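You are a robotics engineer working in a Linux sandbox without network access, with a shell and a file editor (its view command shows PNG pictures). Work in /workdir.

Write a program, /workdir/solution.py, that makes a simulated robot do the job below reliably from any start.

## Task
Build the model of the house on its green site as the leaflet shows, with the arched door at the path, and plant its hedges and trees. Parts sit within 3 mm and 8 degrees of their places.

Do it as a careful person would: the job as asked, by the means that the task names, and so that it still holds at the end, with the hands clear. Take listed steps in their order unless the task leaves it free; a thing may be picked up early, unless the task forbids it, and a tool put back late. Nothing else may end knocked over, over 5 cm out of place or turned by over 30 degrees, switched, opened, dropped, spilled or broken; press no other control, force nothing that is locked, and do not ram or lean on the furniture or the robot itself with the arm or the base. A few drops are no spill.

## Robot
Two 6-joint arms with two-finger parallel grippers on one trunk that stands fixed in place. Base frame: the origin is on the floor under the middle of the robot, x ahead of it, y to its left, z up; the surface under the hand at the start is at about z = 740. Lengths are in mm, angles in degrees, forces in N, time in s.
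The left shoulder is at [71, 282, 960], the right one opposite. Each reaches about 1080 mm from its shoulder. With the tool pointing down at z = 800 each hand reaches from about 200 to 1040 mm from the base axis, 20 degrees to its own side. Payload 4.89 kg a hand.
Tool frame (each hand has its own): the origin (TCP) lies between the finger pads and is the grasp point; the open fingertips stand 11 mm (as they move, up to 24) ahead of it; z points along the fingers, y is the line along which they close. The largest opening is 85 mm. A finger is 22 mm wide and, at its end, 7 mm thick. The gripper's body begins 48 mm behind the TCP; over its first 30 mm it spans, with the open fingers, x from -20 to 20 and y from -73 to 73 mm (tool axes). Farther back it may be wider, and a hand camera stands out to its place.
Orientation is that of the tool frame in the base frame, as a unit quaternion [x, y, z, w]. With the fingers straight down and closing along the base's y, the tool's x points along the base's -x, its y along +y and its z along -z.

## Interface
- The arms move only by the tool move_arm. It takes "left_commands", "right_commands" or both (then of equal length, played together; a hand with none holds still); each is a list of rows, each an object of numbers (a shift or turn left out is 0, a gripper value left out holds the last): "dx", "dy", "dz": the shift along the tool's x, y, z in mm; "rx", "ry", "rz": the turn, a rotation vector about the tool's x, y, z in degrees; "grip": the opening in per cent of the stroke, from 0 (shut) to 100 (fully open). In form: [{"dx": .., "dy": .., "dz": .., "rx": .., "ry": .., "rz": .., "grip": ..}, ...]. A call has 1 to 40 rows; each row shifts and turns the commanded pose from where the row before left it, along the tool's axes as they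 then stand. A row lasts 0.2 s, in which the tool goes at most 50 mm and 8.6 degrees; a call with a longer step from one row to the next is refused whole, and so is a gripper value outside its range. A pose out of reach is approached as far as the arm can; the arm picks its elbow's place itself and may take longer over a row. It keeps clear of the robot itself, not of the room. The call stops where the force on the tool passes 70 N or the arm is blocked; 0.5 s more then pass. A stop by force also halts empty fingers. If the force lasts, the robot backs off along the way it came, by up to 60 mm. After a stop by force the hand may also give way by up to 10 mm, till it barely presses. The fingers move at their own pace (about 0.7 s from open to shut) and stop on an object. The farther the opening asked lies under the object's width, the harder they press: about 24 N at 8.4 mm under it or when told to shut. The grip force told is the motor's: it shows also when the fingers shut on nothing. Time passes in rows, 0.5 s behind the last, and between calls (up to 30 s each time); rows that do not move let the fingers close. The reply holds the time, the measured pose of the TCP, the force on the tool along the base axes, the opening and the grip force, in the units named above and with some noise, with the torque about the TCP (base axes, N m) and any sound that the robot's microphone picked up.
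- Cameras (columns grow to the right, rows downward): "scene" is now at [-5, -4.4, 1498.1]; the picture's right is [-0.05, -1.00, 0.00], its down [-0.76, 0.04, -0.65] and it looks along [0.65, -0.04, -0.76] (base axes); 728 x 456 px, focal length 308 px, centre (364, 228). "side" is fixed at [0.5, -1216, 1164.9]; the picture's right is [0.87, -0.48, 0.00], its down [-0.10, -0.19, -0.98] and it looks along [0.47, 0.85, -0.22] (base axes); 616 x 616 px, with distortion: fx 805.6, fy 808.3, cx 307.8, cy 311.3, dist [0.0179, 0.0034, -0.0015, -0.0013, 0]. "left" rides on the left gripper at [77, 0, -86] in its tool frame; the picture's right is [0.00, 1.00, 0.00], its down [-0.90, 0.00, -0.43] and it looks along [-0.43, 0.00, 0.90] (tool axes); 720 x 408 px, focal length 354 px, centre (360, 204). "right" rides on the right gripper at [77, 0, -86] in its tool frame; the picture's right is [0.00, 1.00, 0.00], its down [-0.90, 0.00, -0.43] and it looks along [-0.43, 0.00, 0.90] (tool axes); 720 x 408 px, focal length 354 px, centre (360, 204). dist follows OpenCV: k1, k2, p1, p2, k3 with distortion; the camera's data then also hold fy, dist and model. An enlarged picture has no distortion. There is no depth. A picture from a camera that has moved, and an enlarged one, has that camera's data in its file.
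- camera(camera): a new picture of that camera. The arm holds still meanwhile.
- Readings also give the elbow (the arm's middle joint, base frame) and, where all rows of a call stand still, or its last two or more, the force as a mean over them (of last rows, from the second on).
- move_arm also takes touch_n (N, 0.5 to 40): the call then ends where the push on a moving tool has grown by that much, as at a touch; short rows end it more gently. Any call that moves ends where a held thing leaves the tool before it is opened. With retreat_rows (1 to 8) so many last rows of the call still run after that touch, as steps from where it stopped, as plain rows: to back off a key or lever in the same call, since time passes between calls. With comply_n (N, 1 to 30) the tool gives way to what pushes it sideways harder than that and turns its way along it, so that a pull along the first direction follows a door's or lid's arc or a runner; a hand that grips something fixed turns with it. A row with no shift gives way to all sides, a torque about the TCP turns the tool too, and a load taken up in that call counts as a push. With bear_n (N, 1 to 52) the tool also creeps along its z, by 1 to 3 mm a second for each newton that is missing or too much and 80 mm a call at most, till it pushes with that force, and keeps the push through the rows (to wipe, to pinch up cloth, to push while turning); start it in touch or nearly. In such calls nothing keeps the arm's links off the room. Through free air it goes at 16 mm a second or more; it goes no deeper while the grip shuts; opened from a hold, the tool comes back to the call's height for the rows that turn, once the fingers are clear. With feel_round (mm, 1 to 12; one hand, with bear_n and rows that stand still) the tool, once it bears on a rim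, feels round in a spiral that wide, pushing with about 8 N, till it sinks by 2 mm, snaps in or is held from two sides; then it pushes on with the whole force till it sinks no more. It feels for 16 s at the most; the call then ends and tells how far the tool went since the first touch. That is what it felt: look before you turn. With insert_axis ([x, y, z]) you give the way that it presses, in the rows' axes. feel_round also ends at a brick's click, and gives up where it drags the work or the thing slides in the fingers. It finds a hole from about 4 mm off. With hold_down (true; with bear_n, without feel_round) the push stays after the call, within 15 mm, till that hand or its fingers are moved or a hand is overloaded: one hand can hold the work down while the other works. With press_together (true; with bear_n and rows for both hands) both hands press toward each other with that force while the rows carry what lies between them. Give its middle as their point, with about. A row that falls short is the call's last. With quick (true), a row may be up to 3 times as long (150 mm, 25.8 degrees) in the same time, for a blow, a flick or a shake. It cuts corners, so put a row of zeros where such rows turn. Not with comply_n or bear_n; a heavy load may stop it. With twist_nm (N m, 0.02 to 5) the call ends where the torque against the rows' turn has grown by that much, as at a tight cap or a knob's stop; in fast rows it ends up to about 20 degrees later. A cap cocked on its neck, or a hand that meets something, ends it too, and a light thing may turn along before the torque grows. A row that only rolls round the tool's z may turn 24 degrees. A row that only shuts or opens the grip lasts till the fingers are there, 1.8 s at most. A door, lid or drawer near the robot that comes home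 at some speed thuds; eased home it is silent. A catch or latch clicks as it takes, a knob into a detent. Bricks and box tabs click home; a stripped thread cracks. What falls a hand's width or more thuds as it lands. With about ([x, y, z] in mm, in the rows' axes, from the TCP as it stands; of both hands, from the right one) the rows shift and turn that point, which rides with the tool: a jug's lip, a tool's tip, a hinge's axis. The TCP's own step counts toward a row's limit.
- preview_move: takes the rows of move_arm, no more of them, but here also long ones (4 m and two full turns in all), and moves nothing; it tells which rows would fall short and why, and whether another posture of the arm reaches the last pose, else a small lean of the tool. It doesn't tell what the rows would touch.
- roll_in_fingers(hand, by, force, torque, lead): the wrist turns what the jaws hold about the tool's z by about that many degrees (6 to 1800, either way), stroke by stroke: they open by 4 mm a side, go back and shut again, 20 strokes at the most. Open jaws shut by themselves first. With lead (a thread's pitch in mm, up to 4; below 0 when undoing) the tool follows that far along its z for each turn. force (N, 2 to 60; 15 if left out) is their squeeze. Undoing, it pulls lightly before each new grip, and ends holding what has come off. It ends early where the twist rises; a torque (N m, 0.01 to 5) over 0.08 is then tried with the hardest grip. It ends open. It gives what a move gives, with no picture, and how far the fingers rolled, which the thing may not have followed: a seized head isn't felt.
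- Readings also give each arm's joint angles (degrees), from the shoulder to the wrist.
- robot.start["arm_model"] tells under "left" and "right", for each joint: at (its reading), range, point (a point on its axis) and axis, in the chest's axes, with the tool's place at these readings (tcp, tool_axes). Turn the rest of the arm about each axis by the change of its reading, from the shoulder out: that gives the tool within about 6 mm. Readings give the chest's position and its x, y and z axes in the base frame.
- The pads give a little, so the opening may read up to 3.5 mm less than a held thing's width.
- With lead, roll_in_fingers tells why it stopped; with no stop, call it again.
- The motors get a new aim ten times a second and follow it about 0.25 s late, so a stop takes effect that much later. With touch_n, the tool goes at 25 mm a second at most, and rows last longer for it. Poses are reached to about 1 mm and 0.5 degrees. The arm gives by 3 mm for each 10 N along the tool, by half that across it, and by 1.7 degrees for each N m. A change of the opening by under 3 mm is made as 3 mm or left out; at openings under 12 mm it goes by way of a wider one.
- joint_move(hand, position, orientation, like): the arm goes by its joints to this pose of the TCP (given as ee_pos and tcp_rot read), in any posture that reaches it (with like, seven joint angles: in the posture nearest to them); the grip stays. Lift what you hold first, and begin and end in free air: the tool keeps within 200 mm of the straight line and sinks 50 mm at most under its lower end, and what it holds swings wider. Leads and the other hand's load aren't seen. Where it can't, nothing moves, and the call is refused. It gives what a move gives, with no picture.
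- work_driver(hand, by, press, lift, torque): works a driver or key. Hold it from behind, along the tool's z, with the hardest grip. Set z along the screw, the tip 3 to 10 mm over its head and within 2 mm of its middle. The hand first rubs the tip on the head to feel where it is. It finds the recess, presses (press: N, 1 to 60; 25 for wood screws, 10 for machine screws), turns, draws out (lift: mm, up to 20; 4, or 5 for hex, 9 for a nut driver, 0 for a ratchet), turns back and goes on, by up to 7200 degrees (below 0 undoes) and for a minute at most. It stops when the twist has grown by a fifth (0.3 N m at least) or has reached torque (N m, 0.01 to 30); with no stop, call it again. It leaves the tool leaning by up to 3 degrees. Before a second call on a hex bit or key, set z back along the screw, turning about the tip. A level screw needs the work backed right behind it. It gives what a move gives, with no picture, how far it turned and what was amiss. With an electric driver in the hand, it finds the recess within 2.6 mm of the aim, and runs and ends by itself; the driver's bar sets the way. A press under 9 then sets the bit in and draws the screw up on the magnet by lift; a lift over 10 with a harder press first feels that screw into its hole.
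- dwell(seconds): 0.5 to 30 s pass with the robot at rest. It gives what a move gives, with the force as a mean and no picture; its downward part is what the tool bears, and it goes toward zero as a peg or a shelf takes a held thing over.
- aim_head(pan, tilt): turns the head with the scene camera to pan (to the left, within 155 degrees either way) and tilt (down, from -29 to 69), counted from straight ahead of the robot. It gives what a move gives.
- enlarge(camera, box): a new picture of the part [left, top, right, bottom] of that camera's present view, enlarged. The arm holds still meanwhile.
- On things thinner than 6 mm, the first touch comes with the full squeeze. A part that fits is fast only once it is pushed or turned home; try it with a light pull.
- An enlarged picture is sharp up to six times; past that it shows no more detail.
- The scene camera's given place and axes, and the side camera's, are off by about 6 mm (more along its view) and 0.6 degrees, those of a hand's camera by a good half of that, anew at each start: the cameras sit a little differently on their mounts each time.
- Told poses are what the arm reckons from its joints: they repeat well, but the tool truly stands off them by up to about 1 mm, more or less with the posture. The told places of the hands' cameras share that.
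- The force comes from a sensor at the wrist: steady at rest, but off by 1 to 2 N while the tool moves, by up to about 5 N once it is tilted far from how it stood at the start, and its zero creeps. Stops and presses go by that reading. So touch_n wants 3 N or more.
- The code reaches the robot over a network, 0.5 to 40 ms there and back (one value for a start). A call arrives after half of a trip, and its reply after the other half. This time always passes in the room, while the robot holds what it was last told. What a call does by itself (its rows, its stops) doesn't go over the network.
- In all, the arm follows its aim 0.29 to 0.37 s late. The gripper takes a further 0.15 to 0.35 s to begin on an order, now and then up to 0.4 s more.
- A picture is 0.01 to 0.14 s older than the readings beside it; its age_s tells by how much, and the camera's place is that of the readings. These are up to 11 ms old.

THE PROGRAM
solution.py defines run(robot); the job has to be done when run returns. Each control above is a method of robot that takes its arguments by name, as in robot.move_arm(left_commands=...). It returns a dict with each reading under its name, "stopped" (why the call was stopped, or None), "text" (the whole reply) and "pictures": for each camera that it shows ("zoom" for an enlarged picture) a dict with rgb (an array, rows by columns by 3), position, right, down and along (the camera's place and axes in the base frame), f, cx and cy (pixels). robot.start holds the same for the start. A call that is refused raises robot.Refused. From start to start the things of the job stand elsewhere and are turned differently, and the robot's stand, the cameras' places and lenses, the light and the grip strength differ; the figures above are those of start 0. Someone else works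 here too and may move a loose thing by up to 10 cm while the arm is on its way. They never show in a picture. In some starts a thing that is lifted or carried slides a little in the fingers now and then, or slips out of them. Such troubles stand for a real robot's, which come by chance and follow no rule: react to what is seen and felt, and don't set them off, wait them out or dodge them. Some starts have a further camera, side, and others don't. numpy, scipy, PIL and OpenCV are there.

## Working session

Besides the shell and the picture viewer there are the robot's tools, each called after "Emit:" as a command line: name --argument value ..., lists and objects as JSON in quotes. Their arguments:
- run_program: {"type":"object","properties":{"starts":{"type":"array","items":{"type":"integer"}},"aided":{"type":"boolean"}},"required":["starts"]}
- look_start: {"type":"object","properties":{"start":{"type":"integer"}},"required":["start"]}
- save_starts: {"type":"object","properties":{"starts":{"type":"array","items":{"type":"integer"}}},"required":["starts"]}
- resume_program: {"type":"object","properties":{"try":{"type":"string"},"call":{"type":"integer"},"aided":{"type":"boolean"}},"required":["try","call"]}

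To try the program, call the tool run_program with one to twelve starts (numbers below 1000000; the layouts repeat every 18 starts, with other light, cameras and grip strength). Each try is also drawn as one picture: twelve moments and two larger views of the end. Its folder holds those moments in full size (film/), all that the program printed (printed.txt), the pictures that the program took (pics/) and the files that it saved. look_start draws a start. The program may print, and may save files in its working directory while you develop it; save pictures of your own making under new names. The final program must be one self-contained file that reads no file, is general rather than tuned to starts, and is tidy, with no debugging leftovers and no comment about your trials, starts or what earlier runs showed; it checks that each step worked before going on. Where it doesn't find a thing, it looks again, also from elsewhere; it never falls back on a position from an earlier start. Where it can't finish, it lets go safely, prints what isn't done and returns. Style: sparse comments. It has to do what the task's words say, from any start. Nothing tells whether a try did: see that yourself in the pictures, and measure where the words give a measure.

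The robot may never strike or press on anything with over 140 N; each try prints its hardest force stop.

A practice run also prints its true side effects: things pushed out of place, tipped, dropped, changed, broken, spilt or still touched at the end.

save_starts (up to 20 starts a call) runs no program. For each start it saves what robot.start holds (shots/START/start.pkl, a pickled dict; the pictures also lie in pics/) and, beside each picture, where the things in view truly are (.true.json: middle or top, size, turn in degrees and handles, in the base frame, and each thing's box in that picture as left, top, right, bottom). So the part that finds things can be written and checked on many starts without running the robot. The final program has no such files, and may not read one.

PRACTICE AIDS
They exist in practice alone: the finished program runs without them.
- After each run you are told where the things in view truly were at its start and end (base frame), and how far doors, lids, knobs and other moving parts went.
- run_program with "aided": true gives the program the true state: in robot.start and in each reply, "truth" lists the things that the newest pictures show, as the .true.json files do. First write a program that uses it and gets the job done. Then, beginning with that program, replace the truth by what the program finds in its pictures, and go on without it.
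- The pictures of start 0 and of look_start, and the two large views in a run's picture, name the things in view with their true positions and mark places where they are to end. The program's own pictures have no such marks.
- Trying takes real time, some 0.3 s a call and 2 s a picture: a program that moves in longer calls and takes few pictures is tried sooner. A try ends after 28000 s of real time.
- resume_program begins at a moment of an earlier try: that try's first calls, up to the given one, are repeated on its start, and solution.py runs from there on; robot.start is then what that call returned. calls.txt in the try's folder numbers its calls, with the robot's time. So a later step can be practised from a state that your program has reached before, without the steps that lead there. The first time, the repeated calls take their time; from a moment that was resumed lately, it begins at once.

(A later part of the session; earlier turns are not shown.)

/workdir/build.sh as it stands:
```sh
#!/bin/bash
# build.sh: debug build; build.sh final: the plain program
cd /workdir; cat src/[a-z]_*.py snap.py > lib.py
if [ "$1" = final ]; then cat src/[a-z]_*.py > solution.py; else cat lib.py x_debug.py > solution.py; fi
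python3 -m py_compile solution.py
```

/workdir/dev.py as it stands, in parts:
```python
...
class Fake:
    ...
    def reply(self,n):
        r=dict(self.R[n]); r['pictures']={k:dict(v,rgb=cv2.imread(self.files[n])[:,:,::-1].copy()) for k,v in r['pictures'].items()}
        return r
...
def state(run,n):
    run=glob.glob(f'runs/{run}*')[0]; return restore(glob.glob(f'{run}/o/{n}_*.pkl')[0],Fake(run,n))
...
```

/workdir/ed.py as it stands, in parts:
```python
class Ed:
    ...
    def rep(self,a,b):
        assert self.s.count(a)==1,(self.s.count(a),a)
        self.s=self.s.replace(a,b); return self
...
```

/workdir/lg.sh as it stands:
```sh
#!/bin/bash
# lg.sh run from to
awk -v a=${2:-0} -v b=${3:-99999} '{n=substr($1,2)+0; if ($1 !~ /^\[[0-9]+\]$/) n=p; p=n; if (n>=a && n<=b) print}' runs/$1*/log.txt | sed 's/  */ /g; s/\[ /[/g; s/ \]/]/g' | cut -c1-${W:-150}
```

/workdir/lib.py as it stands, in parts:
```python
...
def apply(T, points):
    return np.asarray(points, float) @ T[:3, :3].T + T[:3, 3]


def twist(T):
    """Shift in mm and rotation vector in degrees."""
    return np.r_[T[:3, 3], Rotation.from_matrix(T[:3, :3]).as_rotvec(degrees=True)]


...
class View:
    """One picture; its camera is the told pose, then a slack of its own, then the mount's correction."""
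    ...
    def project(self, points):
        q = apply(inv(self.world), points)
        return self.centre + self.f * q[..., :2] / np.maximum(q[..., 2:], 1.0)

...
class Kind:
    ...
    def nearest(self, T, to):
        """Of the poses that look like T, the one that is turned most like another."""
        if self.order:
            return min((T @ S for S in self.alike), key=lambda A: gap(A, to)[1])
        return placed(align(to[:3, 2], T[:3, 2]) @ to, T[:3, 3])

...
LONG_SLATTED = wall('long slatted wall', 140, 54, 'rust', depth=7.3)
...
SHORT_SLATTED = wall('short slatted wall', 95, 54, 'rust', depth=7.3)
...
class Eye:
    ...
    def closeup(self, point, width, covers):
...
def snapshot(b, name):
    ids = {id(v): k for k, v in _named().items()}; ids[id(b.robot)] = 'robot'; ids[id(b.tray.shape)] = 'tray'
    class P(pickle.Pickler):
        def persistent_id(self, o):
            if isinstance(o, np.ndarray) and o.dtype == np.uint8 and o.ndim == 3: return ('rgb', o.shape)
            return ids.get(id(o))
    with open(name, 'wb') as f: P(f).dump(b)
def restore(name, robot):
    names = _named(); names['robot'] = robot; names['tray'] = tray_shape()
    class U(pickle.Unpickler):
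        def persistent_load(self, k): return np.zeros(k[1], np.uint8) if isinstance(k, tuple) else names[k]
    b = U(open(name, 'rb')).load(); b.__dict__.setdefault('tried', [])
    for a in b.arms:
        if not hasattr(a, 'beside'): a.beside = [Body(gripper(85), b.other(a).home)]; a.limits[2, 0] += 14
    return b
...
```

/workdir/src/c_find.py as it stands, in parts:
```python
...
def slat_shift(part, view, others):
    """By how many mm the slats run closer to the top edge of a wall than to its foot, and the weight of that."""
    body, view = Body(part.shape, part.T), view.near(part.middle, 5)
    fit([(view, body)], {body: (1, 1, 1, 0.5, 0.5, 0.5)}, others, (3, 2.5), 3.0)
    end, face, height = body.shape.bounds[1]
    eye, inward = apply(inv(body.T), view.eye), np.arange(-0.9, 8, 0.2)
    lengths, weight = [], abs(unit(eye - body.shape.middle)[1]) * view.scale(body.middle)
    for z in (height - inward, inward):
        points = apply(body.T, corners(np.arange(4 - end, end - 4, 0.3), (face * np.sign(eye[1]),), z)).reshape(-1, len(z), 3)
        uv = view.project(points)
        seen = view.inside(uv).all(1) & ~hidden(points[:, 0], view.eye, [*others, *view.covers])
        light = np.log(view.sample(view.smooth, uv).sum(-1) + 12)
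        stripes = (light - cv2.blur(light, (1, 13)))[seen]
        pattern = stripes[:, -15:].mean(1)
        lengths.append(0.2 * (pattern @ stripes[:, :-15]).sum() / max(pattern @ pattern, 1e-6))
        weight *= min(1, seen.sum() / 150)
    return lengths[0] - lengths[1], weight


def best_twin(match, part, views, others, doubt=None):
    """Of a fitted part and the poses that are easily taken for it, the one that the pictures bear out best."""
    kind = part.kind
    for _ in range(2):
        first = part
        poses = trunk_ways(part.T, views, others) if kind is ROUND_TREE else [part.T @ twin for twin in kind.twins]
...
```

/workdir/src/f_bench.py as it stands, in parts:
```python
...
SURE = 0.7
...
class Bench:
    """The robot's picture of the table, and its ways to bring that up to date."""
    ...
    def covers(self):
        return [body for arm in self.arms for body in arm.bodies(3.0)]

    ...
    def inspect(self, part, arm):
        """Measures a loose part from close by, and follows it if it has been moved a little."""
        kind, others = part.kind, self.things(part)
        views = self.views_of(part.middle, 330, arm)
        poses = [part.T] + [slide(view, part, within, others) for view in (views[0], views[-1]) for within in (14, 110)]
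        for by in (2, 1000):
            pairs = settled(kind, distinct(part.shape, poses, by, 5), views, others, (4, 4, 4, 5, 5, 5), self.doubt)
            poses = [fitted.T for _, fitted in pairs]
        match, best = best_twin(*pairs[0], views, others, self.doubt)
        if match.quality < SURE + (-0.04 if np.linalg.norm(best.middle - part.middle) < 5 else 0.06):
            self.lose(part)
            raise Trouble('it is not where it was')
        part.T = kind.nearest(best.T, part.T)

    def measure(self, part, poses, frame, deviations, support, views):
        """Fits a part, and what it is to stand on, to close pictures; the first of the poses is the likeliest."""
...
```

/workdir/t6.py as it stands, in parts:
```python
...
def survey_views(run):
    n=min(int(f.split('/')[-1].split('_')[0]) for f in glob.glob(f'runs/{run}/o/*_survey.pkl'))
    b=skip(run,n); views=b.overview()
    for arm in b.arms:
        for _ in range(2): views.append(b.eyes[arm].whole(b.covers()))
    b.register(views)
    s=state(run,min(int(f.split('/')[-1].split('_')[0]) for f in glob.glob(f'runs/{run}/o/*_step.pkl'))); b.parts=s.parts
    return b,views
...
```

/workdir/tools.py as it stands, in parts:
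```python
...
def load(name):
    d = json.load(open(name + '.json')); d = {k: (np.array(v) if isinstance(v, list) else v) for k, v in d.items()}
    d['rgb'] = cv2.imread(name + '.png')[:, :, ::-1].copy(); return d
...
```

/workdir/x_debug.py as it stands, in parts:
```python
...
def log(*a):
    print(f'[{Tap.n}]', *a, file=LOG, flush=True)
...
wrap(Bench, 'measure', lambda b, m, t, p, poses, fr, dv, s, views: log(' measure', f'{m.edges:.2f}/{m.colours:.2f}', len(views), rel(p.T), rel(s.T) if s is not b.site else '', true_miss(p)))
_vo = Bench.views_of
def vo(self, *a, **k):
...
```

```bash
cd /workdir && W=170 ./lg.sh 020_start8 395 500 | grep -v "  send\|  grip" | head -50; ls runs/020_start8/o | sort -n | awk -F'[_.]' '$1>395 && $1<500' | tr '\n' ' '
```

```text
[395] send l 8 miss [0.9 0.4 -0.3] [0. -0.3 -0.3] F [0. 0.1 0.7] T [-1 0 0] w 13.9 
[398] measure 0.95/0.60 3 [0.5 -67.9 61.3 -0.6 0.4 0.3] [0.3 -0.4 52.5 0.1 0.1 0.4] [-0.5 0.2 -0.7 0.]
[398] DONE 11 [1. 0.8]
[398] STEP 12 short slatted wall
[398] plan 0s left 7.3 [0. 0. 27.] w6 stance 0.6 t0 o16
[399] grip 85 85.2 [-0.2 0.2 0.5] 
[400] send l 14 miss [1.5 0.1 -1.4] [0. -0.2 -0.3] F [-0.1 -0.3 0.6] T [4 -4 2] w 85.2 
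[403] inspect 1s [-22.8 383.7 -19.2 0.2 -0.3 -90.2] [-0.4 -0.4 -1. 0.]
[403] plan 0s left 6.4 [0. 0. 27.] w6 stance -0.3 t0 o16
[404] grip 16 15.6 [-0.1 -0.1 1.1] 
[405] send l 3 miss [0.9 0.2 -0.3] [-0.2 -0.1 0.1] F [-0.2 0.1 0.5] T [0 -3 3] w 15.6 
[406] send l 15 6 miss [0.3 0.2 0.3] [-0.2 -0.1 0.1] F [0.1 0. 1.1] T [0 0 3] w 15.6 
[407] send l 1 miss [0.3 0.2 0.3] [-0.2 -0.1 0.1] F [-0.1 0.1 0.8] T [-1 -2 3] w 15.6 
[408] grip 0 6.0 [-0.2 0.2 0.8] 
[409] send l 8 miss [-0.1 -0.2 0.1] [0.3 -0.1 -0.] F [-0.5 0.5 0.4] T [-7 -4 -3] w 6.0 
[410] TROUBLE it slipped out of the fingers
[411] send l 14 miss [0.1 0.2 0.1] [-0.2 0. -0.] F [-1.2 -0.3 1.1] T [14 -8 14] w 0.0 
[412] grip 85 85.2 [-1.1 -0.3 1.1] 
[416] send l 14 miss [0.6 0.3 -0.9] [0.1 0.1 -0.] F [-0.4 0.1 0.5] T [0 -7 0] w 85.2 
[418] send l 15 miss [0. 0.4 0.3] [0. -0.1 -0.2] F [-0.1 -0.1 1.] T [6 0 3] w 85.2 
[420] send l 8 miss [-0.4 -1. 0.3] [0.1 0.1 0.2] F [-1. -0.4 1.3] T [18 -5 12] w 85.2 
[420] HUNT 56s short slatted wall missing 0 (array([15.1, 182.5, -3.2]), 84, array([-0.3, -0.6, -1.1, 84.]))
[423] SURVEY 2s missing []
[423] STEP 12 short slatted wall
[423] relay 0s right 10.1 [-3.6 0. 27.5] w6 stance 0.0 t65 o22 [-27.5 -268.1 40.1]
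[423] plan 3s left 34.4 [-30. 1.7 27.] w54 stance 10.2 t8 o64
[424] send l 37 miss [-0.2 0.3 -0.3] [-0.2 0. -0.] F [-0.4 0.3 1.4] T [-1 -4 5] w 85.2 
[427] inspect 1s [32.9 202.5 -5.9 78. -34.3 -30.] [-0.5 -0.5 -1. 84.]
[427] relay 0s right 10.1 [-3.6 0. 27.5] w6 stance 0.0 t65 o22 [-27.5 -268.1 40.1]
[427] plan 3s left 32.4 [-30. 1.7 27.] w54 stance 8.1 t8 o64
[428] grip 64 64.3 [-0.4 0. 1.5] 
[429] send l 3 miss [0.4 0.1 -0.4] [-0. 0.2 -0.] F [-0.3 0.1 1.1] T [2 -2 4] w 64.3 
[430] send l 23 5 miss [-0.1 0.3 2.7] [-0. -0.1 -0.] F [0.4 0.8 2.6] T [0 5 3] w 64.3 STOP the force on the tool changed by as much as was asked; the 
[431] send l 1 miss [-0. -0.5 -0.4] [-0. -0.1 0.2] F [0.1 -0.2 1.] T [5 4 2] w 64.3 
[432] grip 0 54.0 [-0.3 -0.1 1.] 
[433] send l 8 miss [-0.7 0.1 -0.6] [0.1 -0. 0.2] F [0.2 -0.1 0.7] T [4 5 1] w 54.0 
[433] relay 0s right 9.6 [-3.6 0. 27.5] w6 stance 0.0 t65 o22 [-27.5 -268.1 40.1]
[435] send l 56 miss [-0.7 -0.3 -0.6] [0. 0.3 -0.] F [-0.7 0. 1.7] T [15 -2 9] w 54.0 
[438] measure 0.96/0.62 3 [-56.6 -232.9 17.8 -34. 77.1 -123.7] [-0.3 -0.4 -1.1 66.]
[438] in hand [-0.6 0.6 0.1 -0.3 1.8 -0.1]
[439] send r 12 miss [-0.5 -0.8 -0.3] [0.1 0.1 0.2] F [-0.5 5.1 -0.5] T [-27 2 17] w 85.2 
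[442] measure 0.96/0.51 3 [-57.2 -232.9 18.6 -34.1 76.8 -123.8] [-0.8 -0.3 -0.3 66.]
[442] in hand [-0.4 -0.2 -0.9 -0.2 0. -0.1]
[443] grip 22 22.3 [-0.6 5.3 -0.4] 
[444] send r 3 miss [-0.3 0. -0.2] [-0.2 0.1 0.] F [-0.6 5.6 -0.8] T [-26 1 18] w 22.3 
[445] send r 15 6 miss [0.2 0.1 0.4] [-0.2 0.1 0.] F [0.2 4.7 -0.3] T [-25 4 19] w 22.3 
[446] send r 1 miss [0.3 -0.1 0.4] [-0.2 0.1 0.] F [0.2 5. -0.6] T [-25 6 21] w 22.3 
[447] grip 0 6.0 [-1.5 5.7 0.6] 
[448] grip 66 66.0 [-0.6 0. 1.6] 
[449] send l 8 miss [0.3 -0.5 0.1] [0. -0. 0.1] F [-0.6 -0.5 1.2] T [15 -3 7] w 66.0 
398.jpg 398_step.pkl 400_inspect.pkl 403.jpg 410_hunt.pkl 420.jpg 420_survey.pkl 423_step.pkl 424_inspect.pkl 427.jpg 435_measure_load.pkl 438.jpg 439_measure_load.pkl 442.jpg 452_measure_load.pkl 455.jpg 466_measure_load.pkl 469.jpg 474.jpg 474_step.pkl 476_inspect.pkl 479.jpg 486_measure_load.pkl 489.jpg 492_measure_load.pkl 495.jpg 
```

```bash
cd /workdir && python3 - <<'E'
from ed import Ed
with Ed('src/f_bench.py') as e:
    e.rep("""        match, best = best_twin(*pairs[0], views, others, self.doubt)
        if match.quality < SURE + (-0.04""","""        fallen = kind in (LONG_SLATTED, SHORT_SLATTED) and pairs[0][1].T[2, 2] < 0.95
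        match, best = pairs[0] if fallen else best_twin(*pairs[0], views, others, self.doubt)
        if match.quality < SURE + (-0.04""")
    e.rep("""        part.T = kind.nearest(best.T, part.T)

    def measure(""","""        if fallen and upside_down(best, views + [self.eyes[arm].closeup(best.middle, 170, self.covers())], others):
            best.T = best.T @ kind.twins[0]
        part.T = kind.nearest(best.T, part.T)

    def measure(""")
with Ed('src/c_find.py') as e:
    e.rep("""    return lengths[0] - lengths[1], weight
""","""    return lengths[0] - lengths[1], weight


def upside_down(part, views, others):
    \"\"\"Whether the slats of a wall show that its top edge has been taken for its foot.\"\"\"
    cues = [slat_shift(part, view, others) for view in views]
    return sum(np.clip(mm, -1, 1) * weight for mm, weight in cues if weight > 0.5) < 0
""")
with Ed('x_debug.py') as e:
    e.rep("_vo = Bench.views_of","""_ss = slat_shift
def slat_shift(*a):
    r = _ss(*a); log(' slats', np.array(r).round(2).tolist()); return r
_vo = Bench.views_of""")
E
./build.sh; tail -30 runs/020_start8/printed.txt | cut -c1-200; ls runs/020_start8; python3 - <<'E'
import pickle
f=open('/workdir/runs/020_start8/replies.pkl','rb'); last=None
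while True:
    try: r=pickle.load(f)
    except EOFError: break
    for t in r.get('truth') or []:
        if t['name']=='short slatted wall': last=t
print(last)
E
```

```text
short slatted wall: it slipped out of the fingers
cypress: it cannot be made out in the hand
cypress: it cannot be made out in the hand
cypress: it cannot be made out in the hand
cypress: it sits badly in the fingers
round tree: there is no free way
round tree: there is no free way
round tree: there is no free way
round tree: there is no free way
round tree: there is no free way
round tree: there is no free way
round tree: there is no free way
Stopped: there is no free way
Not in place: round tree, round tree, hedge, hedge
2378s real, cpu 676, 898 calls, placed 16
calls.txt
film
film.png
log.txt
o
pics
printed.txt
replies.pkl
solution.py
{'name': 'short slatted wall', 'centre': [700.0, 117.0, 862.0], 'size': [95.0, 6.0, 54.0], 'yaw': -180.0, 'tilt': 0, 'foot_top_z': [835.0, 889.0]}
```

```bash
cd /workdir && python3 - <<'E'
from dev import *
b=state('020_start8',423)
p=[p for p in b.parts if p.kind is SHORT_SLATTED][0]
print(twist(p.T)); p.T=p.T@SHORT_SLATTED.twins[0]; print(twist(p.T))
os.makedirs('v/flip',exist_ok=True)
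snapshot(b,'v/flip/423_step.pkl')
E
echo /workdir/v/flip/423_step.pkl > resume.txt; sed -n '420,426p' runs/020_start8/calls.txt | cut -c1-150
```

```text
[732.77 252.35 767.08  78.12 -34.07 -30.18]
[696.73 212.53 772.75 -93.09  31.29 -35.33]
420 711.3 s move_arm
421 741.3 s enlarge
422 741.3 s enlarge
423 741.4 s enlarge
424 754.2 s move_arm
425 754.2 s enlarge
426 754.2 s enlarge
```

Emit:
resume_program --try "020_start8" --call 423 --aided true

```text
start 8: the program ran to its end; ended at 1227 s after 266 calls; force stops 0; side effects: none; picture: runs/024_start8/film.png
truly, at the start (base frame, mm): arched wall middle [763.0, 292.0, 788.0], turned -90.0 degrees; stone wall middle [720.0, 292.0, 788.0], turned -90.0 degrees; long slatted wall middle [677.0, 292.0, 782.0], turned -90.0 degrees; long slatted wall middle [634.0, 292.0, 782.0], turned -90.0 degrees; short white wall middle [763.0, 434.0, 788.0], turned -90.0 degrees; tall glazed wall middle [720.0, 434.0, 788.0], turned -90.0 degrees; short slatted wall middle [677.0, 434.0, 782.0], turned -90.0 degrees; low glazed wall middle [634.0, 434.0, 782.0], turned -90.0 degrees; partition middle [591.0, 434.0, 784.0], turned -90.0 degrees; staircase middle [462.0, 331.0, 779.0], turned 176.0 degrees; porch column middle [515.0, 456.0, 790.0], turned -90.0 degrees; porch column middle [515.0, 404.0, 790.0], turned -90.0 degrees; canopy floor middle [687.0, -246.0, 777.0], turned -174.0 degrees; flat roof middle [530.0, -222.0, 768.0], turned -90.0 degrees; chimney middle [557.0, 367.0, 774.0], turned -85.0 degrees; hedge middle [488.0, 133.0, 764.0], turned -108.0 degrees
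truly, at the end (base frame, mm): arched wall middle [649.0, 50.0, 799.0], turned -90.0 degrees; stone wall middle [751.0, 50.0, 799.0], turned 90.0 degrees; long slatted wall middle [751.0, 51.0, 862.0], turned -89.0 degrees; long slatted wall middle [649.0, 49.0, 862.0], turned -90.0 degrees; short white wall middle [700.0, 117.0, 799.0], turned -180.0 degrees; tall glazed wall middle [700.0, -17.0, 799.0], turned 0.0 degrees; short slatted wall middle [699.0, 117.0, 862.0], turned -179.0 degrees; low glazed wall middle [701.0, -17.0, 862.0], turned 0.0 degrees; partition middle [700.0, 32.0, 795.0], turned 0.0 degrees; staircase middle [700.0, 88.0, 795.0], turned -90.0 degrees; porch column middle [616.0, 110.0, 797.0], turned -90.0 degrees; porch column middle [616.0, -10.0, 797.0], turned -90.0 degrees; canopy floor middle [682.0, 50.0, 852.0], turned -90.0 degrees; flat roof middle [700.0, 50.0, 900.0], turned -90.0 degrees; chimney middle [728.0, 95.0, 913.0], turned 0.0 degrees; hedge middle [573.0, 125.0, 780.0], turned -90.0 degrees
431s real, cpu 124, 689 calls, placed 20
```

```bash
cd /workdir && rm resume.txt; W=170 ./lg.sh 024_start8 | grep -v "  send\|  grip" | head -40; W=150 ./lg.sh 024_start8 | grep "DONE\|TROUBLE\|HUNT"; python3 - <<'E'
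import pickle
f=open('/workdir/runs/024_start8/replies.pkl','rb'); last=None
while True:
    try: r=pickle.load(f)
    except EOFError: break
    for t in r.get('truth') or []:
        if t['name']=='short slatted wall': last=t
print(last)
E
```

```text
[423] STEP 12 short slatted wall
[423] relay 0s right 10.1 [-3.6 0. 27.5] w6 stance 0.0 t65 o22 [-34. -271.2 40.2]
[423] plan 2s left 33.4 [-30. -1.7 27.] w54 stance 9.1 t8 o64
[424] send l 11 miss [-0.6 0. -0.8] [0.1 0.1 -0.3] F [-0.2 -0.1 0.9] T [4 1 3] w 85.2 
[428] slats [0.48, 1.1]
[428] slats [-3.9, 0.0]
[428] slats [-0.81, 1.96]
[428] slats [-0.87, 4.05]
[428] inspect 1s [33.2 202.4 -6.1 78.3 -34. -30.2] [-0.1 -0.7 -1.2 84.]
[428] relay 0s right 10.1 [-3.6 0. 27.5] w6 stance 0.0 t65 o22 [-27.5 -268.1 40.1]
[428] plan 2s left 35.7 [-30. 1.7 27.] w54 stance 11.4 t8 o64
[429] send l 27 miss [-0.4 0.5 -0.2] [-0.1 0. 0.1] F [0.1 -0.1 0.9] T [5 1 -1] w 85.2 
[433] slats [0.03, 1.1]
[433] slats [4.53, 0.0]
[433] slats [0.78, 1.49]
[433] slats [0.83, 3.51]
[433] inspect 1s [32.9 202.5 -5.9 78.1 -34.2 -30.1] [-0.5 -0.5 -1. 84.]
[433] relay 0s right 10.1 [3.6 -0. 27.5] w6 stance 0.0 t65 o22 [-27.5 -268.1 40.1]
[433] plan 2s left 32.7 [30. -1.7 27.] w54 stance 8.4 t8 o64
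[434] grip 64 64.3 [-0.1 -0.3 1.1] 
[435] send l 3 miss [0.2 0. -0.4] [0.1 0.2 0.2] F [0.2 0. 1.1] T [3 4 -1] w 64.3 
[436] send l 22 5 miss [0.1 0.4 2.1] [-0.5 -0.1 -0.5] F [-0.5 0.8 5.2] T [-7 12 -1] w 64.8 
[437] send l 2 miss [-0.3 0.5 0.1] [-0.4 -0.3 -0.3] F [0.2 0.2 0.7] T [0 5 1] w 64.3 
[438] grip 0 54.0 [-0.2 0. 1.1] 
[439] send l 8 miss [-0.6 0.2 0.2] [-0.4 -0.3 -0.3] F [-0.3 -0.1 0.3] T [1 -1 2] w 54.0 
[439] relay 0s right 9.6 [3.6 0. 27.5] w6 stance 0.0 t65 o22 [-27.5 -268.1 40.1]
[441] send l 56 miss [-1.9 0.3 1.] [-0.2 -0.1 -0.3] F [-0.5 0.1 1.5] T [11 -2 8] w 54.0 
[444] measure 0.96/0.55 3 [-57.6 -232.1 18.9 61. 26.7 31.9] [-0.4 -0.6 -1. 66.]
[444] in hand [-0.3 0.5 0.5 -0.1 1.7 -0.1] 
[445] send r 12 miss [-0.7 -0.5 0.3] [-0.1 0.2 0.1] F [0. 4.6 0.2] T [-29 0 15] w 85.2 
[448] measure 0.97/0.48 3 [-58.1 -232. 19.7 61. 26.7 32.] [-0.9 -0.5 -0.1 66.]
[448] in hand [-0.4 -0.1 -1. -0.1 0.1 -0.] 
[449] grip 22 22.3 [0. 4.8 -0.1] 
[450] send r 3 miss [-0.2 -0.5 0.3] [-0.1 -0.2 -0.1] F [-0.1 5.4 -0.8] T [-24 4 18] w 22.3 
[451] send r 16 6 miss [0.2 1.1 -0.3] [0. -0.2 -0.1] F [-0.6 5.8 -0.1] T [-32 -1 16] w 22.3 
[452] send r 1 miss [0.2 0.9 -0.3] [0. -0.2 -0.1] F [-0.2 5.7 -0.1] T [-31 1 20] w 22.3 
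[453] grip 0 6.0 [-1. 6.1 1.1] 
[454] grip 66 66.0 [-0.9 0.1 1.5] 
[455] send l 8 miss [-0.6 0.3 0.8] [0.1 0. -0.1] F [-0.5 0.1 1.1] T [8 -3 4] w 66.0 
[456] send l 20 miss [0.9 0.7 -0.4] [0.2 -0.2 -0.3] F [-0.6 -0.3 1.4] T [17 0 9] w 66.0 
[480] DONE 12 [0.3 0.8]
[510] DONE 13 [0.6 0.1]
[537] DONE 14 [0.7 0.7]
[564] DONE 15 [0.4 0.3]
[590] DONE 16 [0.5 0.4]
[621] DONE 17 [0.7 0.3]
[652] DONE 18 [0.3 0.6]
[683] DONE 19 [0.4 0.5]
{'name': 'short slatted wall', 'centre': [699.0, 117.0, 862.0], 'size': [95.0, 6.0, 54.0], 'yaw': -179.0, 'tilt': 0, 'foot_top_z': [835.0, 889.0]}
```

View /workdir/runs/024_start8/film.png

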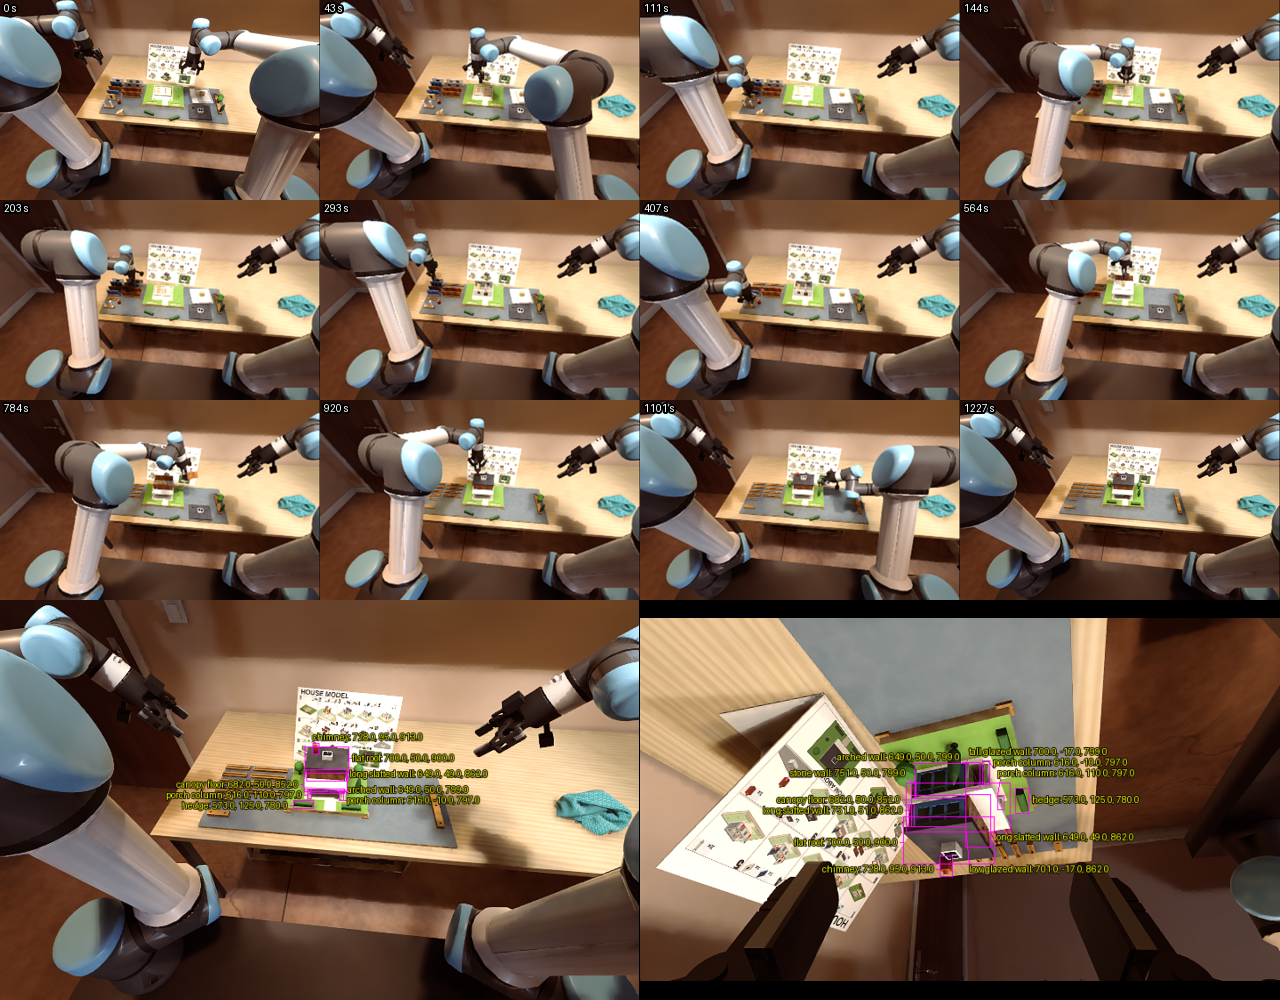

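```bash
cd /workdir && cat x_collect.py | head -60; ls runs/013_start12/pics | head -40; ls runs/023_start13/pics | head -20
```

```text
import json
def save(name, pic):
    cv2.imwrite(name + '.png', pic['rgb'][:, :, ::-1])
    json.dump({k: (np.asarray(v).tolist()) for k, v in pic.items() if k != 'rgb'}, open(name + '.json', 'w'))
def look_pose(target, far, yaw, pitch):
    T = turn(Z, yaw) @ turn(Y, 25.5 - pitch) @ DOWN
    return placed(T, target - apply(T @ CAMERA, Z * far))
def run(robot):
    arms = [Arm(robot, 'left'), Arm(robot, 'right')]
    w = [t for t in robot.start['truth'] if t['name'] == 'stone wall'][0]
    S = shift(np.array(w['centre']) - [20, 242, 14])
    for a in arms: a.go(a.home)
    pic = robot.camera(camera='scene')['pictures']['scene']; save('S', pic)
    v = View(pic, Frame())
    for k, (p, wide) in enumerate([((-115, 290, 0), 620), ((-115, 0, 0), 620), ((-115, -310, 0), 620), ((130, 0, 80), 800), ((-35, -10, 0), 400)]):
        P = apply(S, p); c = v.project(P); h = np.array([1, 456 / 728]) * wide / 2 * v.f / ((P - v.eye) @ v.world[:3, 2])
        save(f'S{k}', robot.enlarge(camera='scene', box=np.r_[c - h, c + h].tolist())['pictures']['zoom'])
    for a in arms:
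        o = a.outward
        for k, (yaw, pitch) in enumerate([(-90 * o, 30), (-20 * o, 48), (-20 * o, 12), (70 * o, 25)]):
            for s in np.linspace(1, 0, 11):
                T = look_pose(apply(S, (-35, -10, 0)), 290, -50 * o + s * (yaw + 50 * o), pitch)
                if a.reaches(T): break
            a.go(T, rest=3)
            save(f'{a.side}{k}', robot.camera(camera=a.side)['pictures'][a.side])
        for k, p in enumerate([(-150, 20 * o, -22), (-80, 300 * o, -22)]):
            T = look_pose(apply(S, p), 360, 0, 20); a.go(T, rest=3)
            save(f'{a.side}top{k}', robot.camera(camera=a.side)['pictures'][a.side])
        a.go(a.home)
000_left.json
000_left.png
000_right.json
000_right.png
000_scene.json
000_scene.png
000_side.json
000_side.png
004_scene.json
004_scene.png
005_zoom.json
005_zoom.png
006_zoom.json
006_zoom.png
007_zoom.json
007_zoom.png
008_zoom.json
008_zoom.png
009_zoom.json
009_zoom.png
012_left.json
012_left.png
014_left.json
014_left.png
017_left.json
017_left.png
019_left.json
019_left.png
022_left.json
022_left.png
024_left.json
024_left.png
028_right.json
028_right.png
031_right.json
031_right.png
033_right.json
033_right.png
036_right.json
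036_right.png
000_left.json
000_left.png
000_right.json
000_right.png
000_scene.json
000_scene.png
000_side.json
000_side.png
004_scene.json
004_scene.png
005_zoom.json
005_zoom.png
006_zoom.json
006_zoom.png
009_left.json
009_left.png
011_left.json
011_left.png
014_left.json
014_left.png
```

```bash
cd /workdir && cat > leaf.py <<'E'
from dev import *
def rect(run):
    f=sorted(glob.glob(run+'/o/*_step.pkl'),key=lambda f:int(f.split('/')[-1].split('_')[0]))[0]
    F=Fake(run,0); b=restore(f,F)
    n=[i for i in sorted(F.files)][2]
    v=View(F.reply(n)['pictures']['zoom'],b.head.mount)
    P=apply(b.easel.T,[(150,211,262),(150,-211,262),(0,-211,2),(0,211,2)])
    uv=v.project(P).astype(np.float32)-0.5
    H=cv2.getPerspectiveTransform(uv,np.float32([(0,0),(420,0),(420,297),(0,297)]))
    im=cv2.warpPerspective(v.rgb[:,:,::-1],H,(420,297),flags=cv2.INTER_CUBIC)
    im=np.clip(im/np.percentile(im,85,axis=(0,1))*235,0,255).astype(np.uint8)
    cv2.putText(im,run[5:],(200,18),0,0.5,(255,0,0),1)
    return im
ims=[]
for r in sys.argv[1:]:
    for run in sorted(glob.glob('runs/'+r+'*')):
        try: ims.append(rect(run))
        except Exception as e: print(run,e)
while len(ims)%4: ims.append(ims[0]*0)
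cv2.imwrite('v/a.jpg',np.vstack([np.hstack(ims[i:i+4]) for i in range(0,len(ims),4)]))
E
python3 leaf.py 018 020 023
```

```text
(no output)
```

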